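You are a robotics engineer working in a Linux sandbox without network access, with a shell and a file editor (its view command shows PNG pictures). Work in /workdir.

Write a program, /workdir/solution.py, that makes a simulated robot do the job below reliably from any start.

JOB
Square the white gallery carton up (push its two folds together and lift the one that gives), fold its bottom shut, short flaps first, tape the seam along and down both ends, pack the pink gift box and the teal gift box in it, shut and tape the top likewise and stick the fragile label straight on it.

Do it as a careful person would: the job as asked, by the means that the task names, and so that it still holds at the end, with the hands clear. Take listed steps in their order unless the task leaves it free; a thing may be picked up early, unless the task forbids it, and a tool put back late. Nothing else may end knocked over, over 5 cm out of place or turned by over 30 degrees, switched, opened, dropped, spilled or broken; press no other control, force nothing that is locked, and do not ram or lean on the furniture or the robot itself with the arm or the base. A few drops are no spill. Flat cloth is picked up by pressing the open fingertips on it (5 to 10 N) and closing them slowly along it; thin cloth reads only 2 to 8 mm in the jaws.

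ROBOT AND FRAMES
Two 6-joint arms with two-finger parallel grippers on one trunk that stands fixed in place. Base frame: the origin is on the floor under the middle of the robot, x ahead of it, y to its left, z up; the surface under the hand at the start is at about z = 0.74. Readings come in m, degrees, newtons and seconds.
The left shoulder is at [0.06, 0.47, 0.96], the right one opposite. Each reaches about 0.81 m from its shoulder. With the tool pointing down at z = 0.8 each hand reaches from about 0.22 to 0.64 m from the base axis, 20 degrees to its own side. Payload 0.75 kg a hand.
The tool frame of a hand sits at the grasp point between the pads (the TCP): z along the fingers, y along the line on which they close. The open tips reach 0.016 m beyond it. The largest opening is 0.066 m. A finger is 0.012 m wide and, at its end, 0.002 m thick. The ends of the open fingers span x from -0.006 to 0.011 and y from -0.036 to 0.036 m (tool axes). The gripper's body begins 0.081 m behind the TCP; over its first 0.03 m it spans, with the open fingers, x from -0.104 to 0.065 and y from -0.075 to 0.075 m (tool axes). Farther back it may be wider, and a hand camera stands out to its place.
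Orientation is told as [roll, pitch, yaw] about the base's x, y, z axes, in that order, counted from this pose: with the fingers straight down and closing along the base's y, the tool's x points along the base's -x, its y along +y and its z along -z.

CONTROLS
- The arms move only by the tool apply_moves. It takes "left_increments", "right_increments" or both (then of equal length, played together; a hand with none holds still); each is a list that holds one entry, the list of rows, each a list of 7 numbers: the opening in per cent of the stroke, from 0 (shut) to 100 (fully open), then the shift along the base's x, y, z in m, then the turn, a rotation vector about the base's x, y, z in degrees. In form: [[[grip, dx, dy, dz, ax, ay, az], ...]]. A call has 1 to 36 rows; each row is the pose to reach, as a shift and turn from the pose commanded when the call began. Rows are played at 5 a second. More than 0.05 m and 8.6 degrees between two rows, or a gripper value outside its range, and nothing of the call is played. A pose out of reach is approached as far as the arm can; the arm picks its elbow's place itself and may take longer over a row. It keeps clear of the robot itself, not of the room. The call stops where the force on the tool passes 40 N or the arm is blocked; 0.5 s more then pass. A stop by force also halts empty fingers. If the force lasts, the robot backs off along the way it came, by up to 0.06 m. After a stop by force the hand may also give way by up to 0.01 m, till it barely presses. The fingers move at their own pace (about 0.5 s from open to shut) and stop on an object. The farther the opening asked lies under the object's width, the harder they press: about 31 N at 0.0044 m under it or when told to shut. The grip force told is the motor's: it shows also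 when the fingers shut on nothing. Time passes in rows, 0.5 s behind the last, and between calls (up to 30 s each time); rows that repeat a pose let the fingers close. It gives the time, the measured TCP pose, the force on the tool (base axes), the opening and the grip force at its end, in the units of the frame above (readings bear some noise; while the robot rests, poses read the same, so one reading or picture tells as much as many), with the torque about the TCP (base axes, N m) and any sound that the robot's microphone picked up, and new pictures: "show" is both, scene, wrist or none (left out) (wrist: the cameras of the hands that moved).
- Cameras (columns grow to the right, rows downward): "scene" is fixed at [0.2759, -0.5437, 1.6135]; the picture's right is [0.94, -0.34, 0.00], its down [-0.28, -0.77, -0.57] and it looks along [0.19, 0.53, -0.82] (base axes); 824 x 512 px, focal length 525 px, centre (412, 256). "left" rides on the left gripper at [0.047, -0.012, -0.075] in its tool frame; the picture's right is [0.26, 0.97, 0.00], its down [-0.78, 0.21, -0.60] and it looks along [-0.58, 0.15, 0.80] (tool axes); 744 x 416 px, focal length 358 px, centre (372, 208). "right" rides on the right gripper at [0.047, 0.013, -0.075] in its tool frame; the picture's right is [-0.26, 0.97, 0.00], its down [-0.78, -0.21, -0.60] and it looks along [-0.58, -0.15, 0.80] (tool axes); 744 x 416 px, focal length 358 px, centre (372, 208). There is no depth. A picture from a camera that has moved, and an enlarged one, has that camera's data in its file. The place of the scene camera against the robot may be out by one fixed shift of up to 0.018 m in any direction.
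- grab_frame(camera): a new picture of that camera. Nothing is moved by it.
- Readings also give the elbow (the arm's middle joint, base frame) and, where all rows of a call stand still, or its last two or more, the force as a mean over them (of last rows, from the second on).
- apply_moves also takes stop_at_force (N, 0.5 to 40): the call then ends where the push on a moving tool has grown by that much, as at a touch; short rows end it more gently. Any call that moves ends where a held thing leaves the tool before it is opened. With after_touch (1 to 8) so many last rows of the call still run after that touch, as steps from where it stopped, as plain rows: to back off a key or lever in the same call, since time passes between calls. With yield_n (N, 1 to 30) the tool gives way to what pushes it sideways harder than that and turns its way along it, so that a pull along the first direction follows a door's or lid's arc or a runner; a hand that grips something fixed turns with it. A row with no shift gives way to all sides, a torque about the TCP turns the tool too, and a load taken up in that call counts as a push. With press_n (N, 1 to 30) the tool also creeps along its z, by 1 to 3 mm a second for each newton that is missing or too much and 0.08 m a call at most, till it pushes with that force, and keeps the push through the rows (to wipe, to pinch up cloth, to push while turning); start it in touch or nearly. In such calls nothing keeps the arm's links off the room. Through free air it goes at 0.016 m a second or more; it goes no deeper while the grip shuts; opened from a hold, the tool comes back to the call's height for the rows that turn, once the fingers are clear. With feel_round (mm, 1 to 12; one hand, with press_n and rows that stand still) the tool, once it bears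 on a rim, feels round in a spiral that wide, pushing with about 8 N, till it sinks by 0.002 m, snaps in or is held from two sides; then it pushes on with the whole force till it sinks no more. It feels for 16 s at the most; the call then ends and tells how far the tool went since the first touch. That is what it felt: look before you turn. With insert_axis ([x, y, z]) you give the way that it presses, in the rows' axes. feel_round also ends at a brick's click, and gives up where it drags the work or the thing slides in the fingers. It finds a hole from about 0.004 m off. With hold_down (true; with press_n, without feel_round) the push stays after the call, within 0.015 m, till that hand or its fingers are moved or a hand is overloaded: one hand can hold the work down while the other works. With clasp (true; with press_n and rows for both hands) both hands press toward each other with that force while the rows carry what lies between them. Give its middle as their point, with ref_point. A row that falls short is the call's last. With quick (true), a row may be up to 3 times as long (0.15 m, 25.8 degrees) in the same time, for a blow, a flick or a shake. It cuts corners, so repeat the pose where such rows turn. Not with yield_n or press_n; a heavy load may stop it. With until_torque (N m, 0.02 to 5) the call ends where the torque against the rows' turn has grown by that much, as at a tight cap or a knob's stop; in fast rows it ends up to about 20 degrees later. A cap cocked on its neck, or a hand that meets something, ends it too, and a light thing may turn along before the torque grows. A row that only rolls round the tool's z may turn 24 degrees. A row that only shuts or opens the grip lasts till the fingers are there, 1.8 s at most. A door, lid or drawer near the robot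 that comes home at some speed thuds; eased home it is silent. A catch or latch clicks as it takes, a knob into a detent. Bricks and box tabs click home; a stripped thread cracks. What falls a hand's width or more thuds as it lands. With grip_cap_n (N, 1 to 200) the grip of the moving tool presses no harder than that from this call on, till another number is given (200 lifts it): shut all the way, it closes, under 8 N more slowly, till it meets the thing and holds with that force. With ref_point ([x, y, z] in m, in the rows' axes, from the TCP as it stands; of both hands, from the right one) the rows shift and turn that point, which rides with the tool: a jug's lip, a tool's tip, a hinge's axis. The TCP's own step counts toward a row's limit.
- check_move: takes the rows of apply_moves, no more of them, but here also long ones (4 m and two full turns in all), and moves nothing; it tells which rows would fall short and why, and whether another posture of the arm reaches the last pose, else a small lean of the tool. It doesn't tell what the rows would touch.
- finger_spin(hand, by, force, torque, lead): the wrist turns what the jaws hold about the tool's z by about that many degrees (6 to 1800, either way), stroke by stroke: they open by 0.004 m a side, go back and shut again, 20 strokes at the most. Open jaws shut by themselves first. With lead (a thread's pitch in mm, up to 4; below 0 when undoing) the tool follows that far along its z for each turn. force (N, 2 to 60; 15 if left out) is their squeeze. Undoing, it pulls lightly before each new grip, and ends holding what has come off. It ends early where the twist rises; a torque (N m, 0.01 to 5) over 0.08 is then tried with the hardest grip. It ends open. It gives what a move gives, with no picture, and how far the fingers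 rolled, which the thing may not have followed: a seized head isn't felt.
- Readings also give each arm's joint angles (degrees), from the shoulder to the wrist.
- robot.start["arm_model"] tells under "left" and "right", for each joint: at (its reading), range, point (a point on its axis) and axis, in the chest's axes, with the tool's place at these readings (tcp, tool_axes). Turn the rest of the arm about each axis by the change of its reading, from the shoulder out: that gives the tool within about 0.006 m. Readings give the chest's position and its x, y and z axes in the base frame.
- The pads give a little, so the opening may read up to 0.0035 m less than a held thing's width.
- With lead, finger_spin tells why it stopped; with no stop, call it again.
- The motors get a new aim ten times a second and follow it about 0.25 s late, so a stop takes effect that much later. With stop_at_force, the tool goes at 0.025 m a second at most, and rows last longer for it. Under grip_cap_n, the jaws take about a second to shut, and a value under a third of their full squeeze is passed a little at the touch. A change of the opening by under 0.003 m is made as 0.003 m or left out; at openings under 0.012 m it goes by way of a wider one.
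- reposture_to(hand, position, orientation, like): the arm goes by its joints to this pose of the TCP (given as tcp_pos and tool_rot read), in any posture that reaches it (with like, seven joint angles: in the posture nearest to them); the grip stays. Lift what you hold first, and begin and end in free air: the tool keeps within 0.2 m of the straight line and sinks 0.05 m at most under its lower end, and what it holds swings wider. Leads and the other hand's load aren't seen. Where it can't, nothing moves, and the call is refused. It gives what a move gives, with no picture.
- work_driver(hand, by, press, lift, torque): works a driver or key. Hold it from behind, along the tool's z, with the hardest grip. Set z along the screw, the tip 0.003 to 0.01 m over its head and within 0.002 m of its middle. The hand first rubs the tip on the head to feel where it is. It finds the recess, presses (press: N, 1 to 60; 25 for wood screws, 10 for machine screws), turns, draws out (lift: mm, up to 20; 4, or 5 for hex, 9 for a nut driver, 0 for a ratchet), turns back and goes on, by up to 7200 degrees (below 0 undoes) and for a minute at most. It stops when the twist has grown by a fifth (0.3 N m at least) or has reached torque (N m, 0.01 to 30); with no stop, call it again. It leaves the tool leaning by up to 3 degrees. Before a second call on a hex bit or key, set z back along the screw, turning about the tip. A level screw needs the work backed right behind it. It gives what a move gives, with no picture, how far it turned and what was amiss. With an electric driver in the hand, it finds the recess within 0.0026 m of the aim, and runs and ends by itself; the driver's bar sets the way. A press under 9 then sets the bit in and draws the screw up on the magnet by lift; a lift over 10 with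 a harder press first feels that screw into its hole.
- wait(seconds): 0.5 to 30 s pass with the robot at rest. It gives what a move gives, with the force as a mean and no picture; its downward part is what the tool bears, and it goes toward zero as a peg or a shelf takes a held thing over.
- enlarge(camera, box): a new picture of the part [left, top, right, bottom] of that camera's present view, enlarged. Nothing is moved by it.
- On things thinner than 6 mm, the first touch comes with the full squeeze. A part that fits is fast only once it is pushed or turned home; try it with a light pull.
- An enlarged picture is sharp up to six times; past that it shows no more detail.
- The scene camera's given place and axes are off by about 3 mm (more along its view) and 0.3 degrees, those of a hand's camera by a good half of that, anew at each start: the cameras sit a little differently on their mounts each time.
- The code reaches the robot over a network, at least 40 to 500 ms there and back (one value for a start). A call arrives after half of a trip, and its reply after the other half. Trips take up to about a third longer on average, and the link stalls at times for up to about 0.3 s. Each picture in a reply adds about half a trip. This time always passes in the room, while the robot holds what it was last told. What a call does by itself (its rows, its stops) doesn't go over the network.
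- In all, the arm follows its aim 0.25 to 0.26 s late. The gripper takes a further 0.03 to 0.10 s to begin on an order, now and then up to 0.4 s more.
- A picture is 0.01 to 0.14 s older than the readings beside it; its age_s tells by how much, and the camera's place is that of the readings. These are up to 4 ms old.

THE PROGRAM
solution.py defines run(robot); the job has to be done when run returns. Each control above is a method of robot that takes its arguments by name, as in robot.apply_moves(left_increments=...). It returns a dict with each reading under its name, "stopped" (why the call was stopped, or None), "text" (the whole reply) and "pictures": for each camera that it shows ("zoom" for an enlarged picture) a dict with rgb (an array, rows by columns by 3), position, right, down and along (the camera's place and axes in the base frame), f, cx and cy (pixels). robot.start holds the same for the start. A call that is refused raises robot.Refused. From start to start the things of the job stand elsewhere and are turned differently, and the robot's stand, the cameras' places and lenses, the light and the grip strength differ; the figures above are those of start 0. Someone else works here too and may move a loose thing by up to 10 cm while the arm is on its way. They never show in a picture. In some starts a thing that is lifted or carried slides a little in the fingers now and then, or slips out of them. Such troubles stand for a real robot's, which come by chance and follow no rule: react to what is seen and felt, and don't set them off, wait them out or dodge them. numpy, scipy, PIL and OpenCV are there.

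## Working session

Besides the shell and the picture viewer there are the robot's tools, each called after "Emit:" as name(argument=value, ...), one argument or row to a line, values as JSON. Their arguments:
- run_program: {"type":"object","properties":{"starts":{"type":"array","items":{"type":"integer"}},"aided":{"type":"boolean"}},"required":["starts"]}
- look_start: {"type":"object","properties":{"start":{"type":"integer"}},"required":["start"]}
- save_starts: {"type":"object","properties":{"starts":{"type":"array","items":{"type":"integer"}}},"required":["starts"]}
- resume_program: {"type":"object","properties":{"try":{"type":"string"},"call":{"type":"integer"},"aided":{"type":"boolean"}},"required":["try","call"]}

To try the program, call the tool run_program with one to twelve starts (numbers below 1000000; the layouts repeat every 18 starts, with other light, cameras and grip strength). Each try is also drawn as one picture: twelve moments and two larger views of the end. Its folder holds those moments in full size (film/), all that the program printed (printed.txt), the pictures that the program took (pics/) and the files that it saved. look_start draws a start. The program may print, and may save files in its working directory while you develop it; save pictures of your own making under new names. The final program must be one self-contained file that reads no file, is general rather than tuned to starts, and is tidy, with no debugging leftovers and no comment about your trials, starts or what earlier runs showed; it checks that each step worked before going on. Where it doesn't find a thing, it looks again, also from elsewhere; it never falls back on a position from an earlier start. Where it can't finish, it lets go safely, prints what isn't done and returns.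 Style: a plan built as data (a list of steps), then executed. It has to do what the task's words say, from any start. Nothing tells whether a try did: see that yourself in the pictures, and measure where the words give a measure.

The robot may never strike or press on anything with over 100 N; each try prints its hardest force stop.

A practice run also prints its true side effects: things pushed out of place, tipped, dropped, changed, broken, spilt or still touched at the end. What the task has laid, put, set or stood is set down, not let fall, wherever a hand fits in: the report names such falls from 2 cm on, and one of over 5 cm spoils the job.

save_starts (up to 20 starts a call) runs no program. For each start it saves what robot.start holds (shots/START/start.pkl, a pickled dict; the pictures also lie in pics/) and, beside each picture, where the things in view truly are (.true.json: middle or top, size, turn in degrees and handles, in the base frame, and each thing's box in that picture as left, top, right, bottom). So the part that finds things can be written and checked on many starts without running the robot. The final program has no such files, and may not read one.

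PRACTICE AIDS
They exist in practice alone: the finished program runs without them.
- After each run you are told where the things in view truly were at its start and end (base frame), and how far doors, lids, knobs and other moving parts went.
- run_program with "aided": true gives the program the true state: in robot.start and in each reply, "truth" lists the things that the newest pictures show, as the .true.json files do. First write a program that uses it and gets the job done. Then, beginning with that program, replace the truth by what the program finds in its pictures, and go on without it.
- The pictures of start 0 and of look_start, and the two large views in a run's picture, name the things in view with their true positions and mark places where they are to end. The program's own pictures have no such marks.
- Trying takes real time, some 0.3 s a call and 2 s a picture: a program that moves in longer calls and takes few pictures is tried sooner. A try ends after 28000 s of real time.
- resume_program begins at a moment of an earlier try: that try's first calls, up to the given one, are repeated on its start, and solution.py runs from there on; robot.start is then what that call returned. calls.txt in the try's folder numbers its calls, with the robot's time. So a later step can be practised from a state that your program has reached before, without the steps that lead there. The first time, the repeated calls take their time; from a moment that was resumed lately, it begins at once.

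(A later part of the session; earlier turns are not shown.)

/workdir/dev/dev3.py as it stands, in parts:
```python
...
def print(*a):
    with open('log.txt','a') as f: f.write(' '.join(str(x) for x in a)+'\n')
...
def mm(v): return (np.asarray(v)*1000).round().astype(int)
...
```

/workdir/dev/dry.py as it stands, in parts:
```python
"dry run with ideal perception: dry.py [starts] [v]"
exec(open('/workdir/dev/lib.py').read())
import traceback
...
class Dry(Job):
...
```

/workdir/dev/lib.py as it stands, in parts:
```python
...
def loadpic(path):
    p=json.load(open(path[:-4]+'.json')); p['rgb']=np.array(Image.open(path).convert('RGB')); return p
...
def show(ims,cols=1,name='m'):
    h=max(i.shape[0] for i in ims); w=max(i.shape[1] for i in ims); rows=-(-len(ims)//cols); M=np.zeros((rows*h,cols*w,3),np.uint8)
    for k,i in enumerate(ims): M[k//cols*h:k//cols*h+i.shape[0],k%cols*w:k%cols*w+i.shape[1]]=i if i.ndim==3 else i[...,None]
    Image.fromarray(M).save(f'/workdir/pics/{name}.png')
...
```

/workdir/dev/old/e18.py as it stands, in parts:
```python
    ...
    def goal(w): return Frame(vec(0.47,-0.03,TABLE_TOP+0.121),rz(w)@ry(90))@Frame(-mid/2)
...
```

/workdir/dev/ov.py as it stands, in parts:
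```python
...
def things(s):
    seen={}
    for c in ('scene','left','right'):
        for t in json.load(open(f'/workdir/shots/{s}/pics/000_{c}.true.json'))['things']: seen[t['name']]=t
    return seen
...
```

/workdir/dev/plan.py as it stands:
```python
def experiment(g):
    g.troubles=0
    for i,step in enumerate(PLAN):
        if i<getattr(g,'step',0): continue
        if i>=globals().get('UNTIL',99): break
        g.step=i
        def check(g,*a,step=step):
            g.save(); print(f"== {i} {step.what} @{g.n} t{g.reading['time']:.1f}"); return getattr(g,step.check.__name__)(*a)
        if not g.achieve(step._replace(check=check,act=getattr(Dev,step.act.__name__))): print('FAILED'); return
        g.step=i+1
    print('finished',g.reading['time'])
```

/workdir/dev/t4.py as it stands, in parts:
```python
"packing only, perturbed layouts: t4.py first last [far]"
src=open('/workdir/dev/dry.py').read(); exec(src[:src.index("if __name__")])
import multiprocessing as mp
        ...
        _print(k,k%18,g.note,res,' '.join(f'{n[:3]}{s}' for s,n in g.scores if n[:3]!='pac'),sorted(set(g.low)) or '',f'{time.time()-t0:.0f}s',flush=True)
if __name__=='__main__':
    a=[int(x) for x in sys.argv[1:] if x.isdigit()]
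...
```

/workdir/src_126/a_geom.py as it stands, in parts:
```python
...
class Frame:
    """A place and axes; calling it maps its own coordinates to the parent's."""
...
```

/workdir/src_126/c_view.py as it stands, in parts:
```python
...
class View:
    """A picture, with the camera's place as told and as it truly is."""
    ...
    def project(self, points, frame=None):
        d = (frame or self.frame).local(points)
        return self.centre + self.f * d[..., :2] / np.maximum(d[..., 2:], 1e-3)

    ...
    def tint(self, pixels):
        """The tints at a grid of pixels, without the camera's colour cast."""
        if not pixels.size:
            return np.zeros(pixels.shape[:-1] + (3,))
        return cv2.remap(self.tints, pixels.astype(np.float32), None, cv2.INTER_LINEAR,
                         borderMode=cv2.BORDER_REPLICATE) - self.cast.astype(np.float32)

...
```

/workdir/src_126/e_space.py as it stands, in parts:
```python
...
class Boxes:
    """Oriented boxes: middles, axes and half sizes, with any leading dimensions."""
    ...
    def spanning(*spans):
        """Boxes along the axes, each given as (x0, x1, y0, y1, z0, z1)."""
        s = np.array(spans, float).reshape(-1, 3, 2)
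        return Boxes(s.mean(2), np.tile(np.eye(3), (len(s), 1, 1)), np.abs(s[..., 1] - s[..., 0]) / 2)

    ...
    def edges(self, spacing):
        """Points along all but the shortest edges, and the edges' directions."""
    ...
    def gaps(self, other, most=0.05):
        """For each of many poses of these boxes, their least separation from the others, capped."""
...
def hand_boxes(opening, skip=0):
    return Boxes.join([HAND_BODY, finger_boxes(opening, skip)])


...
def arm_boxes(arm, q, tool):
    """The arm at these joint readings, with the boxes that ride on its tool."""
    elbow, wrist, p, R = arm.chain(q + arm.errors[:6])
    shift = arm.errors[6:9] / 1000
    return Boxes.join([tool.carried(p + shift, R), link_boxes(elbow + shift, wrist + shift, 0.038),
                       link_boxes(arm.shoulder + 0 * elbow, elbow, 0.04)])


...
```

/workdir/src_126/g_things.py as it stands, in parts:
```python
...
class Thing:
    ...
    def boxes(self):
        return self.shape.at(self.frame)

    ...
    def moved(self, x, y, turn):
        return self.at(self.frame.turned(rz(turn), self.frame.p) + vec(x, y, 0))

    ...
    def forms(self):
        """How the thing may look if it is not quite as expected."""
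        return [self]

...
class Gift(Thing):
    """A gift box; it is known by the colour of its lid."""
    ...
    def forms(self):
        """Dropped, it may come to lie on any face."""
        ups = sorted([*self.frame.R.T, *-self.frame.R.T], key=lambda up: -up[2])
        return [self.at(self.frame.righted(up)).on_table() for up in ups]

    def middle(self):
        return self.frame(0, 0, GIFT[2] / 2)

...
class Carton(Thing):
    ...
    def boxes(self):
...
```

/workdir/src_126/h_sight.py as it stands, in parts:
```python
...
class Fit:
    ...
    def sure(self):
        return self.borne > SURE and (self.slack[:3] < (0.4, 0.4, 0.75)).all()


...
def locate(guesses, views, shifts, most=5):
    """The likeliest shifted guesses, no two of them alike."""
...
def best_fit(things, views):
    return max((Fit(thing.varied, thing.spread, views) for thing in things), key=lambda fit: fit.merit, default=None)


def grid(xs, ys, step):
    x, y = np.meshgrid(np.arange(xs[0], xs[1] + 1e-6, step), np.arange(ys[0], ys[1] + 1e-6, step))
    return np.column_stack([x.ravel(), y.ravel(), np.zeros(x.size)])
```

View /tmp/a.png

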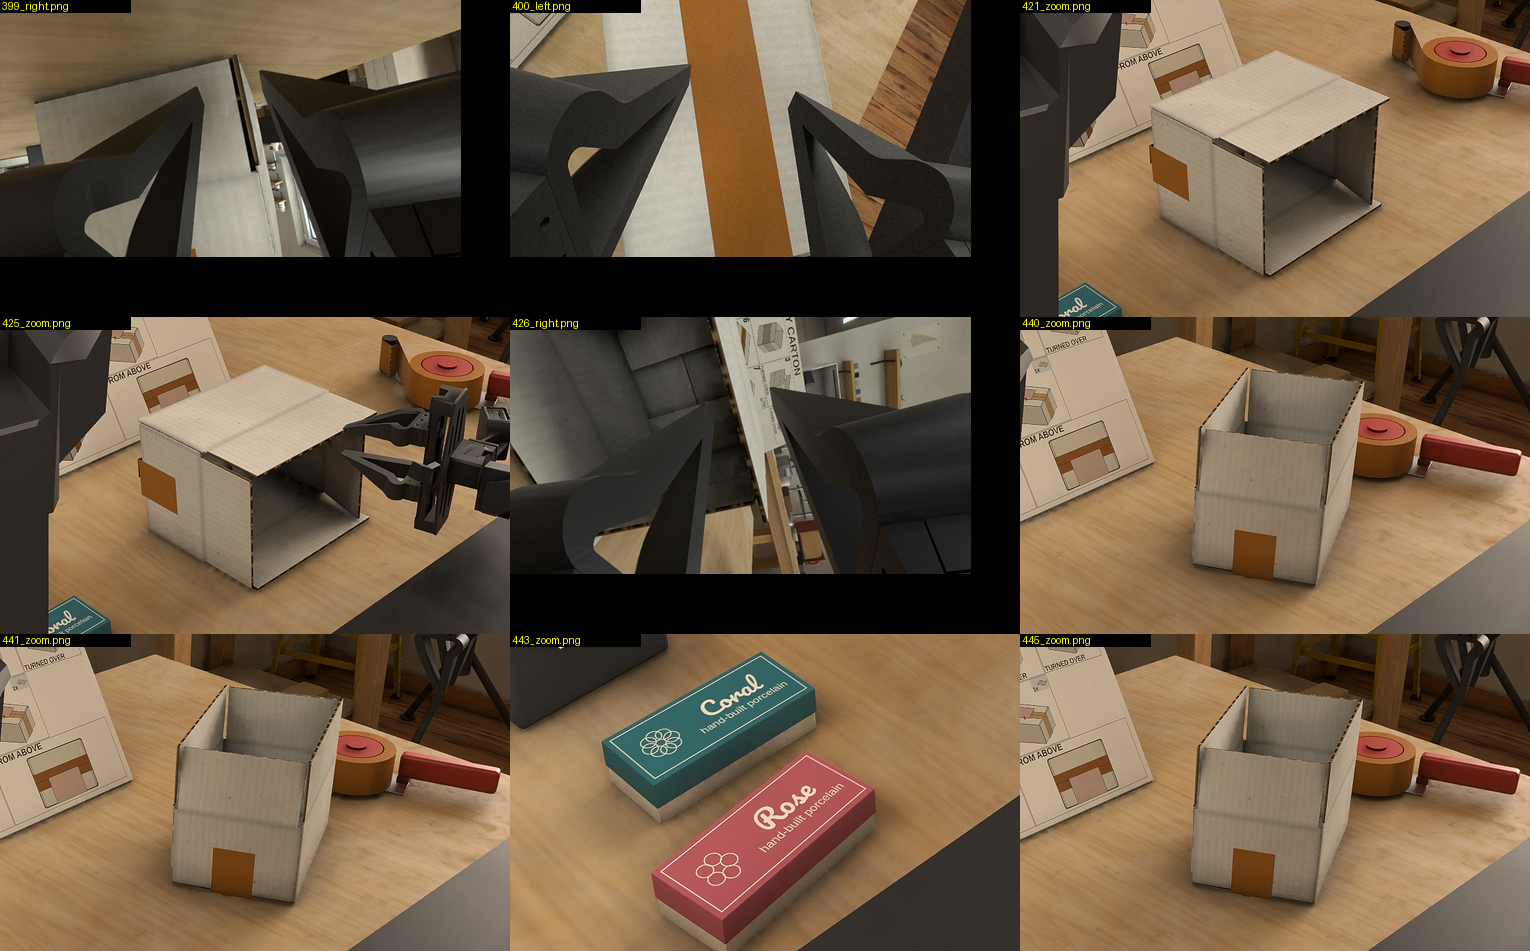

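```bash
cd /workdir && cat src/h_sight.py | sed -n 1,175p; cat > /tmp/l.py <<'E'
exec(open('/workdir/dev/lib.py').read())
def castof(run):
    v=View(loadpic(sorted(glob.glob(f'runs/{run}/pics/*_zoom.png'))[1]))
    return v
for run,pic,pos in (('126_start115','443',(0.302,0.265,-81)),):
    v0=View(loadpic(f'runs/{run}/pics/000_scene.png')); v0.cast=np.zeros(3)
    P=vec(0.42,-0.07,0.745)+grid((-0.06,0.06),(-0.1,0.1),0.01)
    cast=np.median(v0.tint(v0.project(P)[None])[0],0)*vec(0,1,1); print(cast)
    for pic in ('443','447','451'):
        v=View(loadpic(f'runs/{run}/pics/{pic}_zoom.png')); v.cast=cast
        v.arms=v.blockers=Boxes.spanning((5,6,5,6,5,6))
        t=Gift(Frame(vec(*pos[:2],.74),rz(pos[2])),'pink')
        for form in t.forms():
            f=best_fit(locate([form.moved(0,0,turn) for turn in range(-40,41,8)],[v],NEARBY,3),[v])
            if f: print(pic,form.frame.R[2].round(),mm(f.thing.middle()),round(f.borne,2),round(f.merit,2),f.sure())
E
python3 /tmp/l.py
```

```text
# ------------------------------------------------- fitting shapes to pictures

STEPS = 24    # samples on either side of an edge
SURE = 0.7    # the share of a thing's border that has to be borne out


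class Outline:
    """The edges of a thing that one view shows: pixels, normals, and on which side the thing lies."""

    def __init__(self, view, thing):
        points, ways = thing.edges()
        body, eye = thing.body(), view.frame.p
        index = np.nonzero(view.shows(points))[0]
        index = index[~body.grown(-0.0003).hide(eye, points[index])]
        along = view.project(points[index] + 0.001 * ways[index]) - view.project(points[index])
        scale = view.f / view.frame.local(points[index])[:, 2]
        clear = np.linalg.norm(along, axis=1) > 0.00025 * scale
        self.view, self.index, self.scale = view, index[clear], scale[clear]
        self.points, self.along = points[self.index], unit(along[clear])
        self.pixels, self.normals = view.project(self.points), self.along[:, ::-1] * vec(1, -1)
        beside = self.pixels + np.multiply.outer(vec(-0.002, -0.0005, 0.0005, 0.002),
                                                 self.normals * self.scale[:, None])
        coloured = thing.coloured_toward(eye, eye + view.rays(beside.reshape(-1, 2))).reshape(4, -1)
        self.side = np.trunc(vec(1, 1, -1, -1) @ coloured / 2)

    def offsets(self, points, frame=None):
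        """How far across its edge each point of another pose of the thing appears, in metres."""
        return ((self.view.project(points[self.index], frame) - self.pixels) * self.normals).sum(1) / self.scale

    def profiles(self, colour, reach):
        """Across each edge: how much the picture looks like an edge there, and like the thing's border."""
        across = np.linspace(-reach, reach, 2 * STEPS + 1) * self.scale[:, None]
        lines = self.pixels[:, None] + across[..., None] * self.normals[:, None]
        gap = np.maximum(0.8, 1.5 * reach / STEPS * self.scale)[:, None, None] * self.normals[:, None]
        run = (0.0012 * self.scale)[:, None, None] * self.along[:, None]
        change = sum(self.view.tint(lines + gap + k * run) - self.view.tint(lines - gap + k * run) for k in (-1, 0, 1))
        strength = np.linalg.norm(change * vec(1, 1.5, 1.5), axis=-1) / 3
        like = sum(self.view.likeness(colour, lines - k * gap) - self.view.likeness(colour, lines + k * gap)
                   for k in (0.5, 1.5, 3)) / 3
        seen = self.view.within(lines)
        return seen * strength / (strength + 0.15), seen * like * self.side[:, None]

    def judge(self, colour):
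        """Marks the points at which the picture has an edge, and those at which it has the thing's border.
        Gives the evidence for the outline as a whole."""
        edge, border = (profile[:, STEPS - 2:STEPS + 3].max(1) for profile in self.profiles(colour, 0.014))
        inner = self.pixels - self.normals * (self.side * np.maximum(2, 0.002 * self.scale))[:, None]
        self.sharp = edge > 0.4
        coloured = (self.side != 0) & (self.view.likeness(colour, inner[None])[0] > 0.2)
        self.borne = (border > 0.25) | self.sharp & coloured
        return (edge - 0.35).sum() + (border - 0.25 * np.abs(self.side)).sum()


def climb(profiles, slopes, start, reach):
    """The change of parameters, in spreads, that lays the edges best on their profiles."""
    random, n = np.random.default_rng(0), len(start)
    slopes = (slopes * STEPS / reach).astype(np.float32)
    rows = np.arange(len(profiles), dtype=np.float32)
    profiles = profiles.astype(np.float32)

    def score(changes):
        columns = STEPS + changes.astype(np.float32) @ slopes.T
        values = cv2.remap(profiles, columns, np.broadcast_to(rows, columns.shape).copy(), cv2.INTER_LINEAR,
                           borderValue=0.1)
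        return values.sum(1) - ((start + changes) ** 2).sum(1)

    moving = np.maximum((np.abs(slopes) > 0.2 * np.abs(slopes).max(0)).mean(0), 0.02) ** -0.5
    metric = (slopes * moving).T @ (slopes * moving) / len(slopes) / (0.35 * STEPS) ** 2 + np.eye(n)
    spread = np.linalg.inv(metric)
    best, cover = np.zeros(n), spread
    for _ in range(12):
        changes = random.multivariate_normal(best, cover, 300)
        elite = changes[np.argsort(-score(changes))[:30]]
        cover = 0.3 * cover + 0.7 * (elite - best).T @ (elite - best) / len(elite) * 0.7
        best = elite.mean(0)
    for size in (2.0, 0.3):
        for k in range(n):
            changes = best + np.outer(np.linspace(-size, size, 41), np.eye(n)[k]) / np.sqrt(metric[k, k])
            best = changes[np.argmax(score(changes))]
    return best


class Fit:
    """build(parameters), fitted to views. Borne is the share of the thing's border that the pictures
    bear out; slack is how loosely they fix each parameter, in spreads."""

    def __init__(self, build, spread, views, reaches=(0.024, 0.009, 0.004)):
        spread = np.asarray(spread, float)
        p, self.borne, self.merit, self.slack = np.zeros(len(spread)), 0.0, 0.0, np.ones(len(spread))
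        for reach in reaches + (None,):
            self.thing = build(p * spread)
            self.outlines = [o for o in (Outline(view, self.thing) for view in views) if len(o.index)]
            border = sum(np.abs(o.side).sum() for o in self.outlines)
            if border < 8:
                return
            nudged = [build((p + 0.01 * e) * spread).edges()[0] for e in np.eye(len(p))]
            slopes = np.concatenate([np.column_stack([o.offsets(points) / 0.01 for points in nudged])
                                     for o in self.outlines])
            if reach:
                profiles = np.concatenate([sum(o.profiles(self.thing.colour, reach)) for o in self.outlines])
                p = p + climb(profiles, slopes, p, reach)
        for o in self.outlines:
            o.judge(self.thing.colour)
        widest = max(self.outlines, key=lambda o: np.abs(o.side).sum())
        self.borne = max(sum(o.borne.sum() for o in self.outlines) / border,
                         widest.borne.sum() / (np.abs(widest.side).sum() + 5))
        firm = slopes[np.concatenate([o.sharp | o.borne for o in self.outlines])] / 0.004
        self.slack = np.sqrt(np.diag(np.linalg.inv(firm.T @ firm + np.eye(len(p)))))
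        self.merit = self.sure() + self.borne + len(firm) / (len(slopes) + 20)

    def sure(self):
        return self.borne > SURE and (self.slack[:3] < (0.4, 0.4, 0.75)).all()


def border_contrast(thing, views, shifts):
    """For each shift of the thing, how well its colour ends at its border, from -1 to 1."""
    score, count = np.zeros(len(shifts)), np.zeros(len(shifts))
    points, ways = thing.edges()
    some = np.linspace(0, len(points) - 1, min(len(points), 240)).astype(int)
    points, ways = points[some], ways[some]
    tiles = np.round(shifts / 0.12) @ vec(1, 100, 0)
    for view in views:
        for tile in np.unique(tiles):
            here = tiles == tile
            eye = view.frame.p - shifts[here].mean(0)
            aside = unit(np.cross(ways, points - eye))
            behind, ahead = (thing.coloured_toward(eye, points + s * 0.0007 * aside) for s in (-1, 1))
            border = behind != ahead
            if not border.any():
                continue
            outward = aside[border] * np.where(behind[border], 0.007, -0.007)[:, None]
            inner, outer = (view.project(points[border] + s * outward + shifts[here, None]) for s in (-1, 1))
            seen = view.open_at(inner) & view.open_at(outer)
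            contrast = view.likeness(thing.colour, inner) - view.likeness(thing.colour, outer)
            score[here] += (seen * contrast).mean(1)
            count[here] += seen.mean(1)
    return score / (np.maximum(count, 0.6) + 0.2)


def locate(guesses, views, shifts, most=5):
    """The likeliest shifted guesses, no two of them alike."""
    found = []
    for thing in guesses:
        faces = thing.body().faces(3)
        pixels = [view.project(faces + shifts[:, None]) for view in views]
        likely = shifts[np.max([view.open_at(p) * view.likeness(thing.colour, p)
                                for view, p in zip(views, pixels)], axis=(0, 2)) > 0.5]
        if len(likely):
            scores = border_contrast(thing, views, likely)
            found.append((scores.max(), thing.at(thing.frame + likely[np.argmax(scores)])))
    best = []
    for _, thing in sorted(found, key=lambda f: -f[0]):
        if not any(np.abs(thing.edges()[0] - better.edges()[0]).max() < 0.025 for better in best):
            best.append(thing)
        if len(best) == most:
            break
    return best


def evidence(thing, views):
    outlines = [Outline(view, thing) for view in views]
    return sum(outline.judge(thing.colour) for outline in outlines if len(outline.index))


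def best_fit(things, views):
    return max((Fit(thing.varied, thing.spread, views) for thing in things), key=lambda fit: fit.merit, default=None)


def grid(xs, ys, step):
    x, y = np.meshgrid(np.arange(xs[0], xs[1] + 1e-6, step), np.arange(ys[0], ys[1] + 1e-6, step))
    return np.column_stack([x.ravel(), y.ravel(), np.zeros(x.size)])


[0.         0.24460115 0.0227919 ]
443 [0. 0. 1.] [317 266 757] 1.0 2.91 True
443 [ 1. -0. -0.] [251 326 802] 0.37 0.85 False
443 [ 0.  1. -0.] [322 280 768] 0.63 1.18 False
443 [-1.  0. -0.] [221 372 802] 0.72 2.18 True
443 [-0. -1. -0.] [259 279 768] 0.89 2.55 True
443 [ 0.  0. -1.] [357 241 757] 0.68 1.21 False
447 [0. 0. 1.] [317 266 757] 1.0 2.9 True
447 [ 1. -0. -0.] [258 331 802] 0.36 0.86 False
447 [ 0.  1. -0.] [322 280 768] 0.67 1.25 False
447 [-1.  0. -0.] [224 372 802] 0.73 2.13 True
447 [-0. -1. -0.] [260 274 768] 0.9 2.49 True
447 [ 0.  0. -1.] [356 241 757] 0.72 2.26 True
451 [0. 0. 1.] [317 266 757] 1.0 2.9 True
451 [ 1. -0. -0.] [255 330 802] 0.41 0.91 False
451 [ 0.  1. -0.] [322 280 768] 0.66 1.23 False
451 [-1.  0. -0.] [224 372 802] 0.73 2.14 True
451 [-0. -1. -0.] [259 280 768] 0.92 2.58 True
451 [ 0.  0. -1.] [356 241 757] 0.71 2.24 True
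```

```bash
cd /workdir && cat > /tmp/l.py <<'E'
exec(open('/workdir/dev/lib.py').read())
run='126_start115'
p0=loadpic(f'runs/{run}/pics/000_scene.png'); v0=View(p0)
for f in sorted(glob.glob(f'runs/{run}/pics/*_zoom.json')):
    n=int(f.split('/')[-1][:3])
    if not(n<100 or 440<n<456): continue
    j=json.load(open(f)); k=j['f']/p0['f']; l,t=412-j['cx']/k,256-j['cy']/k
    print(n,round(l+412/k),round(t+256/k),round(824/k),end=' | ')
print()
t=Gift(Frame(vec(.317,.266,.74),rz(-81)),'pink')
s=t.forms()[4]; s=s.at(s.frame+(vec(.259,.279,.768)-s.middle()))
for x in (t,s):
    px=v0.project(x.edges()[0]); half=np.ptp(px,axis=0)/2+0.05*v0.f
    print((px.min(0)+px.max(0))/2, max(half/vec(824,512))*824*2)
print([f.split('/')[-1] for f in sorted(glob.glob(f'runs/{run}/pics/0[6-9]*.png'))])
E
python3 /tmp/l.py
```

```text
4 433 281 359 | 73 433 281 359 | 75 412 256 824 | 76 412 256 824 | 92 412 256 824 | 98 412 256 824 | 441 499 183 363 | 443 292 394 259 | 445 499 182 364 | 447 289 390 256 | 449 499 183 363 | 451 287 390 258 | 453 499 182 363 | 455 286 391 258 | 
[291.0937711  425.94041641] 282.95495933932557
[311.94304892 452.81443462] 306.405239559789
['063_right.png', '069_right.png', '073_zoom.png', '075_zoom.png', '076_zoom.png', '080_right.png', '085_left.png', '090_left.png', '092_zoom.png', '096_right.png', '098_zoom.png']
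```

```bash
cd /workdir && cat > /tmp/l.py <<'E'
exec(open('/workdir/dev/lib.py').read())
run='126_start115'
v0=View(loadpic(f'runs/{run}/pics/073_zoom.png')); v0.cast=np.zeros(3)
P=vec(0.42,-0.07,0.745)+grid((-0.06,0.06),(-0.1,0.1),0.01)
cast=np.median(v0.tint(v0.project(P)[None])[0],0)*vec(0,1,1); print(cast)
ims=[]
for pic,col in (('075','pink'),('076','teal')):
    v=View(loadpic(f'runs/{run}/pics/{pic}_zoom.png')); v.cast=cast
    v.arms=v.blockers=Boxes.spanning((5,6,5,6,5,6))
    thing=Gift(Frame(Z*.74),col)
    guesses = [form.moved(0, 0, turn) for form in thing.forms() for turn in range(-90,90,10)]
    guesses = [guess.at(guess.frame - guess.frame.p * vec(1, 1, 0)) for guess in guesses]
    for g in locate(guesses,[v],TABLE_GRID):
        f=Fit(g.varied,g.spread,[v]); print(pic,f.thing.frame.R[2].round(),mm(f.thing.middle()),round(f.borne,2),round(f.merit,2),f.sure())
    ims.append(v.rgb)
ims+=[loadpic(f'runs/{run}/pics/{p}.png')['rgb'] for p in ('085_left','090_left')]
show(ims,2)
E
python3 /tmp/l.py
```

```text
[-0.          0.24295691  0.02139762]
075 [0. 0. 1.] [317 265 757] 0.75 2.43 True
075 [0. 1. 0.] [329 238 768] 0.52 0.95 False
075 [ 0.  0. -1.] [ 427 -565  757] 0.53 0.81 False
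075 [0. 1. 0.] [328 265 768] 0.56 1.15 False
075 [ 0.  0. -1.] [ 411 -606  757] 0.58 0.79 False
076 [0. 1. 0.] [429 167 768] 0.5 0.93 False
076 [ 0.  0. -1.] [508 142 757] 0.92 2.37 True
076 [-1.  0.  0.] [305 267 802] 0.96 2.56 True
076 [0. 0. 1.] [425 231 757] 0.48 0.91 False
076 [ 0. -1.  0.] [397 173 768] 0.32 0.77 False
```

View /workdir/pics/m.png

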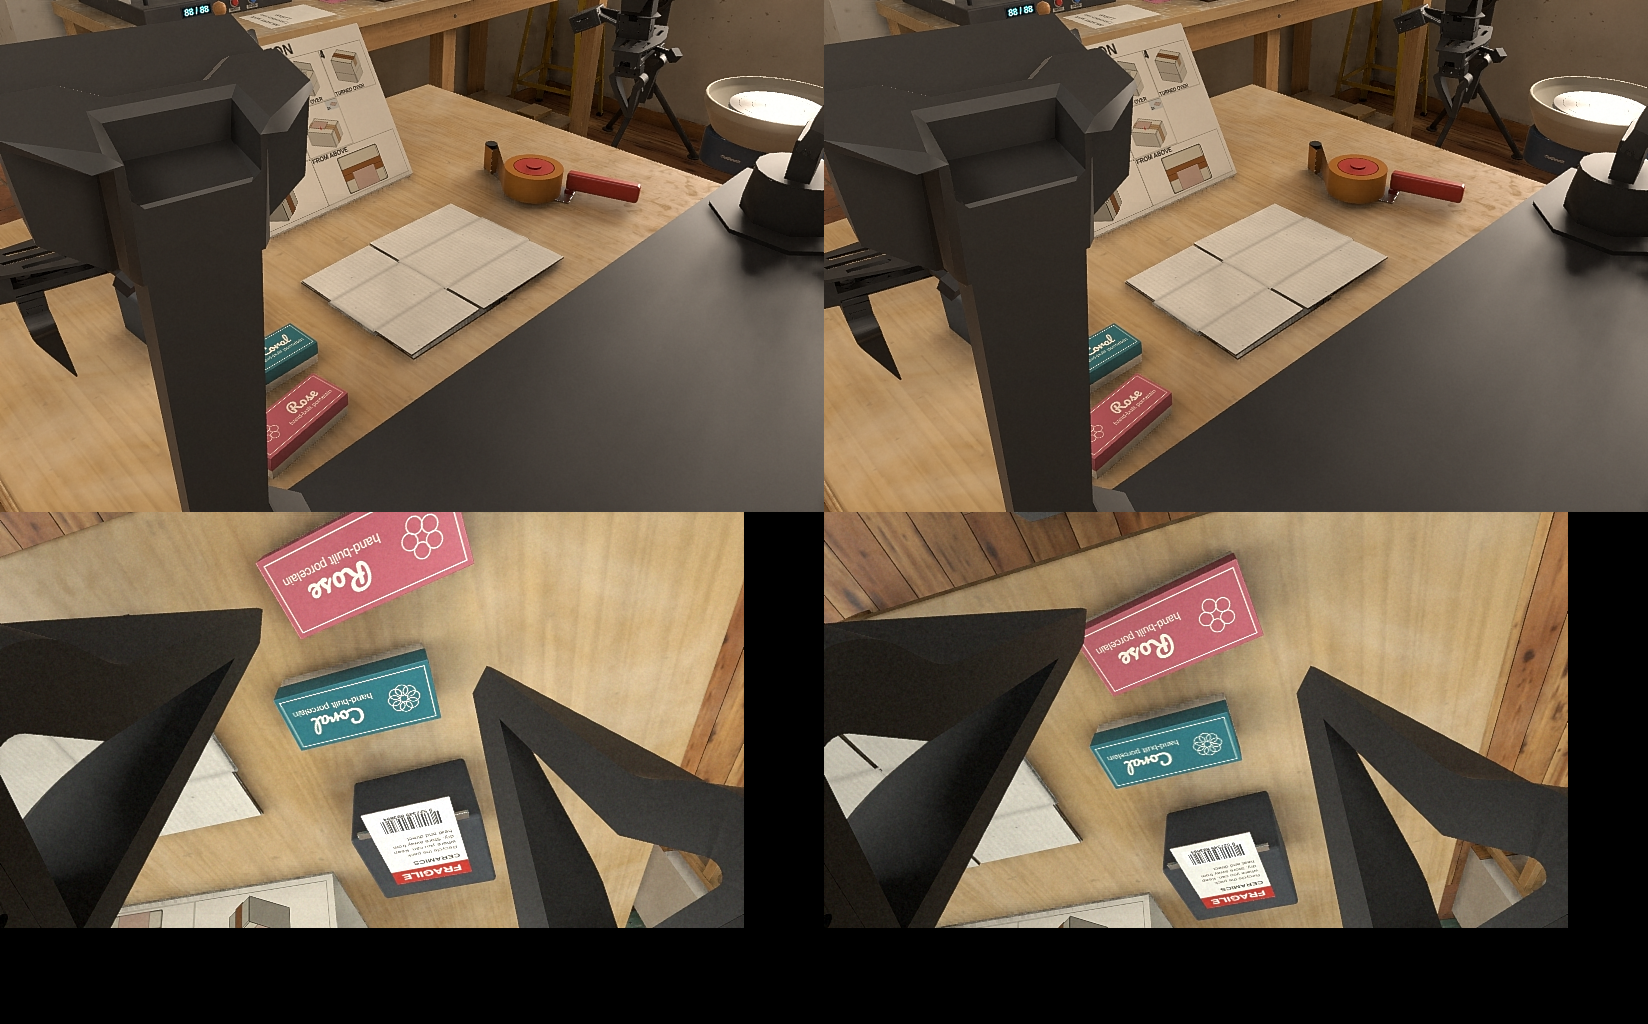

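```bash
cd /workdir && dev/mk dev/plan.py UNTIL=2
```

```text
built
```

Emit:
run_program(
  starts=[115,109,112],
  aided=true,
)

```text
start 115: the program ran to its end; ended at 186 s after 88 calls; force stops 0; side effects: none; picture: runs/131_start115/film.png
truly, at the start (base frame, m): white gallery carton middle [0.42, -0.02, 0.742], turned -90.0 degrees; pink gift box middle [0.302, 0.265, 0.757], turned -81.0 degrees; white gallery carton inside top [0.375, -0.02, 0.813], turned -90.0 degrees; teal gift box middle [0.408, 0.231, 0.757], turned -88.0 degrees; fragile label middle [0.542, 0.253, 0.815], turned -86.0 degrees; white gallery carton left bottom flap middle [0.338, 0.01, 0.748], turned to 0.0 degrees (shut 90.0, open 0.0); white gallery carton front bottom flap middle [0.334, -0.02, 0.742], turned to 0.0 degrees (shut 90.0, open 0.0); white gallery carton left wall middle [0.42, 0.01, 0.748], turned to 2.0 degrees (shut 90.0, open 0.0); white gallery carton back bottom flap middle [0.334, -0.16, 0.751], turned to 0.0 degrees (shut 90.0, open 0.0); white gallery carton back wall middle [0.42, -0.16, 0.751], turned to 178.0 degrees (shut 90.0, open 0.0); white gallery carton right bottom flap middle [0.338, -0.19, 0.744], turned to -0.0 degrees (shut 90.0, open 0.0); white gallery carton left top flap middle [0.502, 0.01, 0.748], turned to 0.0 degrees (shut 90.0, open 0.0); white gallery carton front top flap middle [0.506, -0.02, 0.742], turned to 0.0 degrees (shut 90.0, open 0.0); white gallery carton back top flap middle [0.506, -0.16, 0.751], turned to 0.0 degrees (shut 90.0, open 0.0); label feeder middle [0.568, 0.254, 0.777], turned -86.0 degrees
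truly, at the end (base frame, m): white gallery carton middle [0.42, -0.02, 0.742], turned -90.0 degrees; pink gift box middle [0.302, 0.265, 0.757], turned -81.0 degrees; white gallery carton inside top [0.375, -0.02, 0.813], turned -90.0 degrees; teal gift box middle [0.408, 0.231, 0.757], turned -88.0 degrees; fragile label middle [0.542, 0.253, 0.815], turned -86.0 degrees; red tape gun middle [0.45, -0.435, 0.769], turned 20.0 degrees; label feeder middle [0.568, 0.254, 0.777], turned -86.0 degrees; white gallery carton right bottom flap middle [0.338, -0.19, 0.744], turned to -0.0 degrees (shut 90.0, open 0.0); white gallery carton back bottom flap middle [0.334, -0.16, 0.751], turned to 0.0 degrees (shut 90.0, open 0.0); white gallery carton back wall middle [0.42, -0.16, 0.751], turned to 178.0 degrees (shut 90.0, open 0.0)
truly, parts that move: white gallery carton left bottom flap turns from 90 (shut) to 0 (open) degrees: 0 at the start, 0 to 0 on the way, 0 at the end; white gallery carton front bottom flap turns from 90 (shut) to 0 (open) degrees: 0 at the start, 0 to 0 on the way, 0 at the end; white gallery carton left wall turns from 90 (shut) to 0 (open) degrees: 2 at the start, 2 to 2 on the way, 2 at the end; white gallery carton back bottom flap turns from 90 (shut) to 0 (open) degrees: 0 at the start, 0 to 0 on the way, 0 at the end; white gallery carton back wall turns from 90 (shut) to 0 (open) degrees: 178 at the start, 178 to 178 on the way, 178 at the end; white gallery carton right bottom flap turns from 90 (shut) to 0 (open) degrees: -0 at the start, -0 to -0 on the way, -0 at the end; white gallery carton left top flap turns from 90 (shut) to 0 (open) degrees: 0 at the start, 0 to 0 on the way, 0 at the end; white gallery carton front top flap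 turns from 90 (shut) to 0 (open) degrees: 0 at the start, 0 to 0 on the way, 0 at the end

start 109: the program ran to its end; ended at 171 s after 56 calls; force stops 0; side effects: none; picture: runs/131_start109/film.png
truly, at the start (base frame, m): pink gift box middle [0.409, 0.09, 0.757], turned -75.0 degrees; white gallery carton inside top [0.475, -0.17, 0.813], turned -90.0 degrees; teal gift box middle [0.528, 0.114, 0.757], turned -74.0 degrees; fragile label middle [0.648, 0.107, 0.815], turned -89.0 degrees; white gallery carton left bottom flap middle [0.438, -0.14, 0.748], turned to 0.0 degrees (shut 90.0, open 0.0); white gallery carton front bottom flap middle [0.434, -0.17, 0.742], turned to 0.0 degrees (shut 90.0, open 0.0); white gallery carton left wall middle [0.52, -0.14, 0.748], turned to 2.0 degrees (shut 90.0, open 0.0); white gallery carton back bottom flap middle [0.434, -0.31, 0.751], turned to 0.0 degrees (shut 90.0, open 0.0); white gallery carton right bottom flap middle [0.438, -0.34, 0.744], turned to -0.0 degrees (shut 90.0, open 0.0); white gallery carton back wall middle [0.52, -0.31, 0.751], turned to 178.0 degrees (shut 90.0, open 0.0); white gallery carton left top flap middle [0.602, -0.14, 0.748], turned to 0.0 degrees (shut 90.0, open 0.0); white gallery carton front top flap middle [0.606, -0.17, 0.742], turned to 0.0 degrees (shut 90.0, open 0.0); label feeder middle [0.674, 0.107, 0.777], turned -89.0 degrees; white gallery carton back top flap middle [0.606, -0.31, 0.751], turned to 0.0 degrees (shut 90.0, open 0.0)
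truly, at the end (base frame, m): white gallery carton middle [0.52, -0.17, 0.742], turned -90.0 degrees; pink gift box middle [0.409, 0.09, 0.757], turned -75.0 degrees; white gallery carton inside top [0.475, -0.17, 0.813], turned -90.0 degrees; teal gift box middle [0.528, 0.114, 0.757], turned -74.0 degrees; fragile label middle [0.648, 0.107, 0.815], turned -89.0 degrees; red tape gun middle [0.547, -0.597, 0.769], turned -5.0 degrees; white gallery carton right bottom flap middle [0.438, -0.34, 0.744], turned to -0.0 degrees (shut 90.0, open 0.0)
truly, parts that move: white gallery carton left bottom flap turns from 90 (shut) to 0 (open) degrees: 0 at the start, 0 to 0 on the way, 0 at the end; white gallery carton front bottom flap turns from 90 (shut) to 0 (open) degrees: 0 at the start, 0 to 0 on the way, 0 at the end; white gallery carton left wall turns from 90 (shut) to 0 (open) degrees: 2 at the start, 2 to 2 on the way, 2 at the end; white gallery carton back bottom flap turns from 90 (shut) to 0 (open) degrees: 0 at the start, 0 to 0 on the way, 0 at the end; white gallery carton right bottom flap turns from 90 (shut) to 0 (open) degrees: -0 at the start, -0 to -0 on the way, -0 at the end; white gallery carton back wall turns from 90 (shut) to 0 (open) degrees: 178 at the start, 178 to 178 on the way, 178 at the end; white gallery carton left top flap turns from 90 (shut) to 0 (open) degrees: 0 at the start, 0 to 0 on the way, 0 at the end; white gallery carton front top flap turns from 90 (shut) to 0 (open) degrees: 0 at the start, 0 to 0 on the way, 0 at the end

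start 112: the program ran to its end; ended at 181 s after 67 calls; force stops 0; side effects: none; picture: runs/131_start112/film.png
truly, at the start (base frame, m): white gallery carton middle [0.419, -0.072, 0.742], turned -90.0 degrees; pink gift box middle [0.304, 0.213, 0.757], turned -76.0 degrees; white gallery carton inside top [0.375, -0.072, 0.813], turned -90.0 degrees; teal gift box middle [0.417, 0.17, 0.757], turned -101.0 degrees; fragile label middle [0.531, 0.221, 0.815], turned -100.0 degrees; white gallery carton left bottom flap middle [0.337, -0.042, 0.748], turned to 0.0 degrees (shut 90.0, open 0.0); white gallery carton front bottom flap middle [0.333, -0.072, 0.742], turned to 0.0 degrees (shut 90.0, open 0.0); white gallery carton left wall middle [0.419, -0.042, 0.748], turned to 2.0 degrees (shut 90.0, open 0.0); white gallery carton back bottom flap middle [0.333, -0.212, 0.751], turned to 0.0 degrees (shut 90.0, open 0.0); white gallery carton left top flap middle [0.502, -0.042, 0.748], turned to 0.0 degrees (shut 90.0, open 0.0); white gallery carton back wall middle [0.419, -0.212, 0.751], turned to 178.0 degrees (shut 90.0, open 0.0); white gallery carton front top flap middle [0.506, -0.072, 0.742], turned to 0.0 degrees (shut 90.0, open 0.0); label feeder middle [0.556, 0.216, 0.777], turned -100.0 degrees; white gallery carton back top flap middle [0.505, -0.212, 0.751], turned to 0.0 degrees (shut 90.0, open 0.0)
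truly, at the end (base frame, m): white gallery carton middle [0.419, -0.072, 0.742], turned -90.0 degrees; pink gift box middle [0.304, 0.213, 0.757], turned -76.0 degrees; white gallery carton inside top [0.375, -0.072, 0.813], turned -90.0 degrees; teal gift box middle [0.417, 0.17, 0.757], turned -101.0 degrees; fragile label middle [0.531, 0.221, 0.815], turned -100.0 degrees; red tape gun middle [0.459, -0.471, 0.769], turned -8.0 degrees; white gallery carton right wall middle [0.419, -0.242, 0.744], turned to 2.0 degrees (shut 90.0, open 0.0); white gallery carton back bottom flap middle [0.333, -0.212, 0.751], turned to 0.0 degrees (shut 90.0, open 0.0); white gallery carton back wall middle [0.419, -0.212, 0.751], turned to 178.0 degrees (shut 90.0, open 0.0); white gallery carton right top flap middle [0.501, -0.242, 0.744], turned to -0.0 degrees (shut 90.0, open 0.0); white gallery carton back top flap middle [0.505, -0.212, 0.751], turned to 0.0 degrees (shut 90.0, open 0.0); label feeder middle [0.556, 0.216, 0.777], turned -100.0 degrees
truly, parts that move: white gallery carton left bottom flap turns from 90 (shut) to 0 (open) degrees: 0 at the start, 0 to 0 on the way, 0 at the end; white gallery carton front bottom flap turns from 90 (shut) to 0 (open) degrees: 0 at the start, 0 to 0 on the way, 0 at the end; white gallery carton left wall turns from 90 (shut) to 0 (open) degrees: 2 at the start, 2 to 2 on the way, 2 at the end; white gallery carton back bottom flap turns from 90 (shut) to 0 (open) degrees: 0 at the start, 0 to 0 on the way, 0 at the end; white gallery carton left top flap turns from 90 (shut) to 0 (open) degrees: 0 at the start, 0 to 0 on the way, 0 at the end; white gallery carton back wall turns from 90 (shut) to 0 (open) degrees: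 178 at the start, 178 to 178 on the way, 178 at the end; white gallery carton front top flap turns from 90 (shut) to 0 (open) degrees: 0 at the start, 0 to 0 on the way, 0 at the end; white gallery carton back top flap turns from 90 (shut) to 0 (open) degrees: 0 at the start, 0 to 0 on the way, 0 at the end
```

```bash
cd /workdir && for s in 115 109 112; do cut -c1-170 runs/131_start$s/log.txt; done
```

```text
== 0 find the carton and calibrate on it @0 t0.0
== 0 find the carton and calibrate on it @56 t123.9
== 1 find the other things @56 t123.9
gauge [-7  1  0]
   unsure 61 1v b0.32 s0.15
  see 61 pink g 1v b0.32 s0.15 T[302 265 757] yaw-81.0 tilt0 d[  53 -721   11] dyaw10.1
  search 69 pink g T[302 265 757] yaw-81.0 tilt0 d[-5  0  0] dyaw0.2
  search 78 teal g T[408 231 757] yaw-88.0 tilt0 d[-5  0  0] dyaw0.1
  search 79 gun T[ 450 -435  769] yaw20.0 tilt0 d[-7  0  0] dyaw0.2
  search 88 feeder T[542 253 815] yaw-86.0 tilt0 d[-10   0   0] dyaw-0.4
== 1 find the other things @88 t186.2
finished 186.2
end call 88 real 182 cpu 50
== 0 find the carton and calibrate on it @0 t0.0
== 0 find the carton and calibrate on it @52 t146.2
== 1 find the other things @52 t146.2
gauge [-4 -1  0]
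  search 53 pink g T[409  90 757] yaw-75.0 tilt0 d[-4 -3  0] dyaw0.4
  search 54 teal g T[528 114 757] yaw-74.0 tilt0 d[-5 -2  0] dyaw-0.4
  search 55 gun T[ 547 -597  769] yaw-5.0 tilt0 d[-5  1  0] dyaw-0.3
  search 56 feeder T[648 107 815] yaw-89.0 tilt0 d[-8 -3  0] dyaw-0.8
== 1 find the other things @56 t146.2
finished 146.2
end call 56 real 150 cpu 35
== 0 find the carton and calibrate on it @0 t0.0
== 0 find the carton and calibrate on it @62 t155.1
== 1 find the other things @62 t155.1
gauge [-3  0  0]
  search 64 pink g T[304 213 757] yaw-76.0 tilt0 d[-2 -3  0] dyaw-0.2
  search 65 teal g T[417 170 757] yaw-101.0 tilt0 d[-3 -2  0] dyaw0.0
  search 66 gun T[ 459 -471  769] yaw-8.0 tilt0 d[-5  1  0] dyaw0.6
  search 67 feeder T[531 221 815] yaw-100.0 tilt0 d[-6 -1  0] dyaw0.4
== 1 find the other things @67 t157.9
finished 157.9
end call 67 real 162 cpu 39
```

```bash
cd /workdir && for s in 109 112; do cut -c1-200 runs/126_start$s/printed.txt; done; cat > /tmp/l.py <<'E'
exec(open('/workdir/dev/lib.py').read())
ims=[]
for run,lo,hi in (('126_start109',400,520),('126_start112',400,520)):
  p0=loadpic(f'runs/{run}/pics/000_scene.png')
  for f in sorted(glob.glob(f'runs/{run}/pics/*_zoom.png')):
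    n=int(f.split('/')[-1][:3])
    if lo<n<hi:
        im=cv2.resize(loadpic(f)['rgb'],None,fx=0.28,fy=0.28,interpolation=cv2.INTER_AREA); cv2.putText(im,f'{run[-3:]}:{n}',(2,14),0,0.5,(255,255,0)); ims.append(im)
show(ims,7)
E
python3 /tmp/l.py; grep -h "see .* \(pink\|teal\) g" runs/1[12]*/log.txt | sed 's/.* b\([01]\...\) .*/\1/' | cut -c1-3 | sort | uniq -c
```

```text
pack the pink gift box: the left hand has no posture for drawing a box
The carton is packed, taped and labelled.
pack the pink gift box: the left hand has no posture for drawing a box
The carton is packed, taped and labelled.
      1 0.0
     13 0.1
      6 0.2
      1 0.5
      2 0.7
     11 0.8
     32 0.9
    168 1.0
```

View /workdir/pics/m.png

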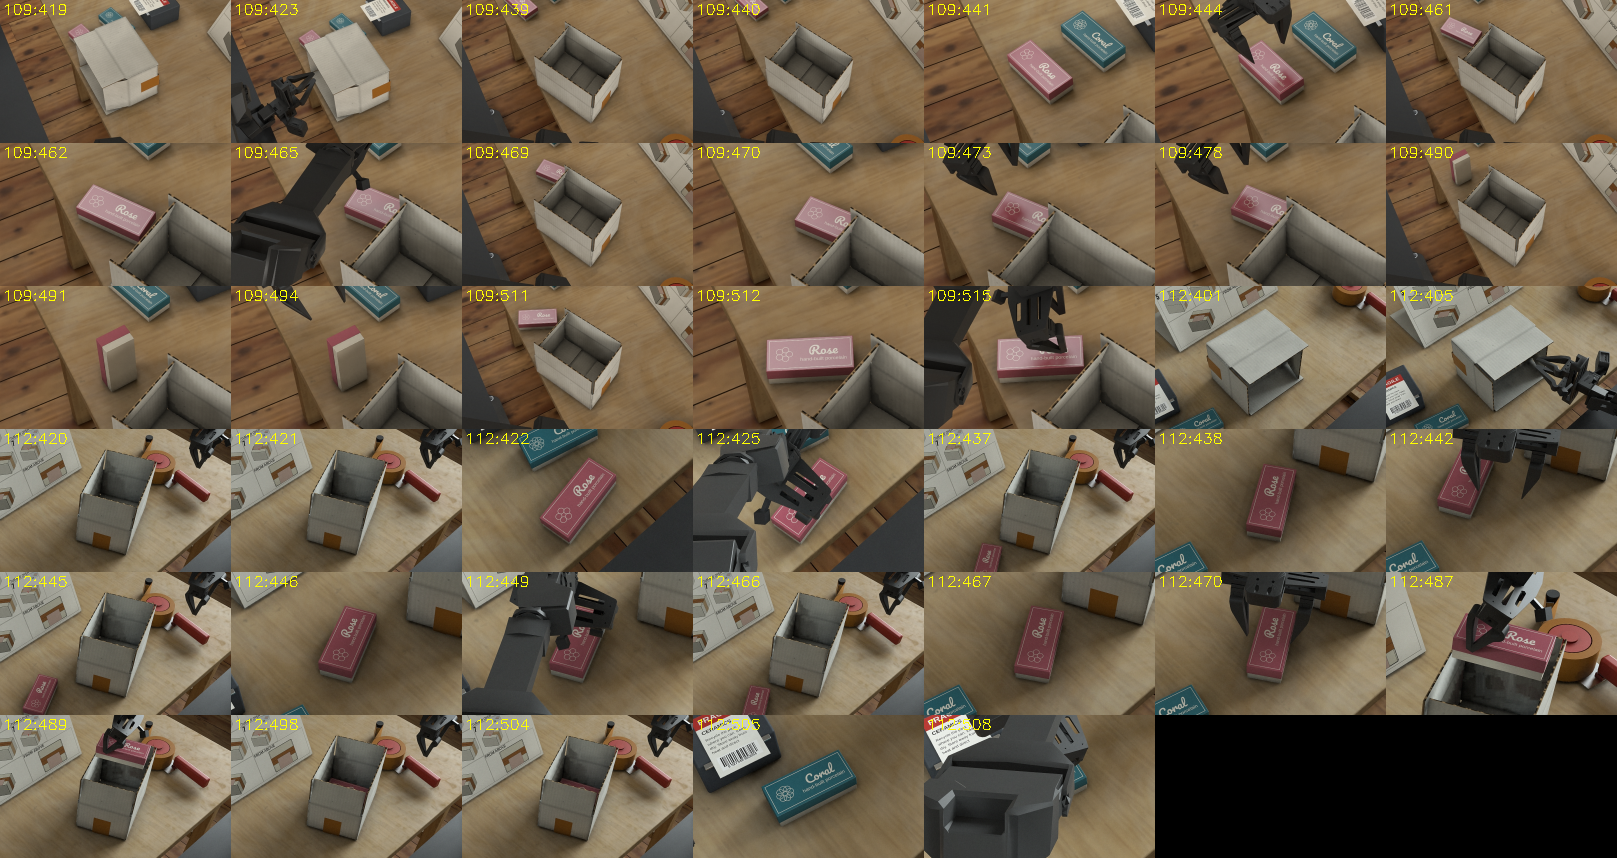

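```bash
cd /workdir && cat > /tmp/q.py <<'E'
src=open('/workdir/dev/t4.py').read(); exec(src[:src.index("if __name__")])
_play=Dry.play
def play(s,tracks,hold=0,**o):
    for h,(q,op) in tracks.items():
        q=np.array(q); q=np.array([a+(b-a)*t for a,b in zip(np.r_[[s.goal[h]],q[:-1]],q) for t in (.25,.5,.75,1)])
        d=arm_boxes(s.arms[h],q,hand_boxes(max(op))).gaps(s.things['feeder'].boxes(),0.02).min()
        l=arm_boxes(s.arms[h],q,s.loads[h]).gaps(s.things['feeder'].boxes(),0.02).min() if s.loads[h] is not None else 1
        if min(d,l)<0.008: s.low.append(f'{sys._getframe(3).f_code.co_name} hand{d*1000:.0f} load{min(l*1000,20):.0f}')
    _play(s,tracks,hold,**o)
Dry.play=play
if __name__=='__main__':
    with mp.Pool(2) as p: p.map(one,range(36),1)
E
python3 /tmp/q.py
```

```text
Traceback (most recent call last):
  File "/tmp/q.py", line 1, in <module>
    src=open('/workdir/dev/t4.py').read(); exec(src[:src.index("if __name__")])
                                           ~~~~^^^^^^^^^^^^^^^^^^^^^^^^^^^^^^^^
  File "<string>", line 2
    src=open('/workdir/dev/dry.py').read(); exec(src[:src.index("
                                                                ^
SyntaxError: unterminated string literal (detected at line 2)
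```

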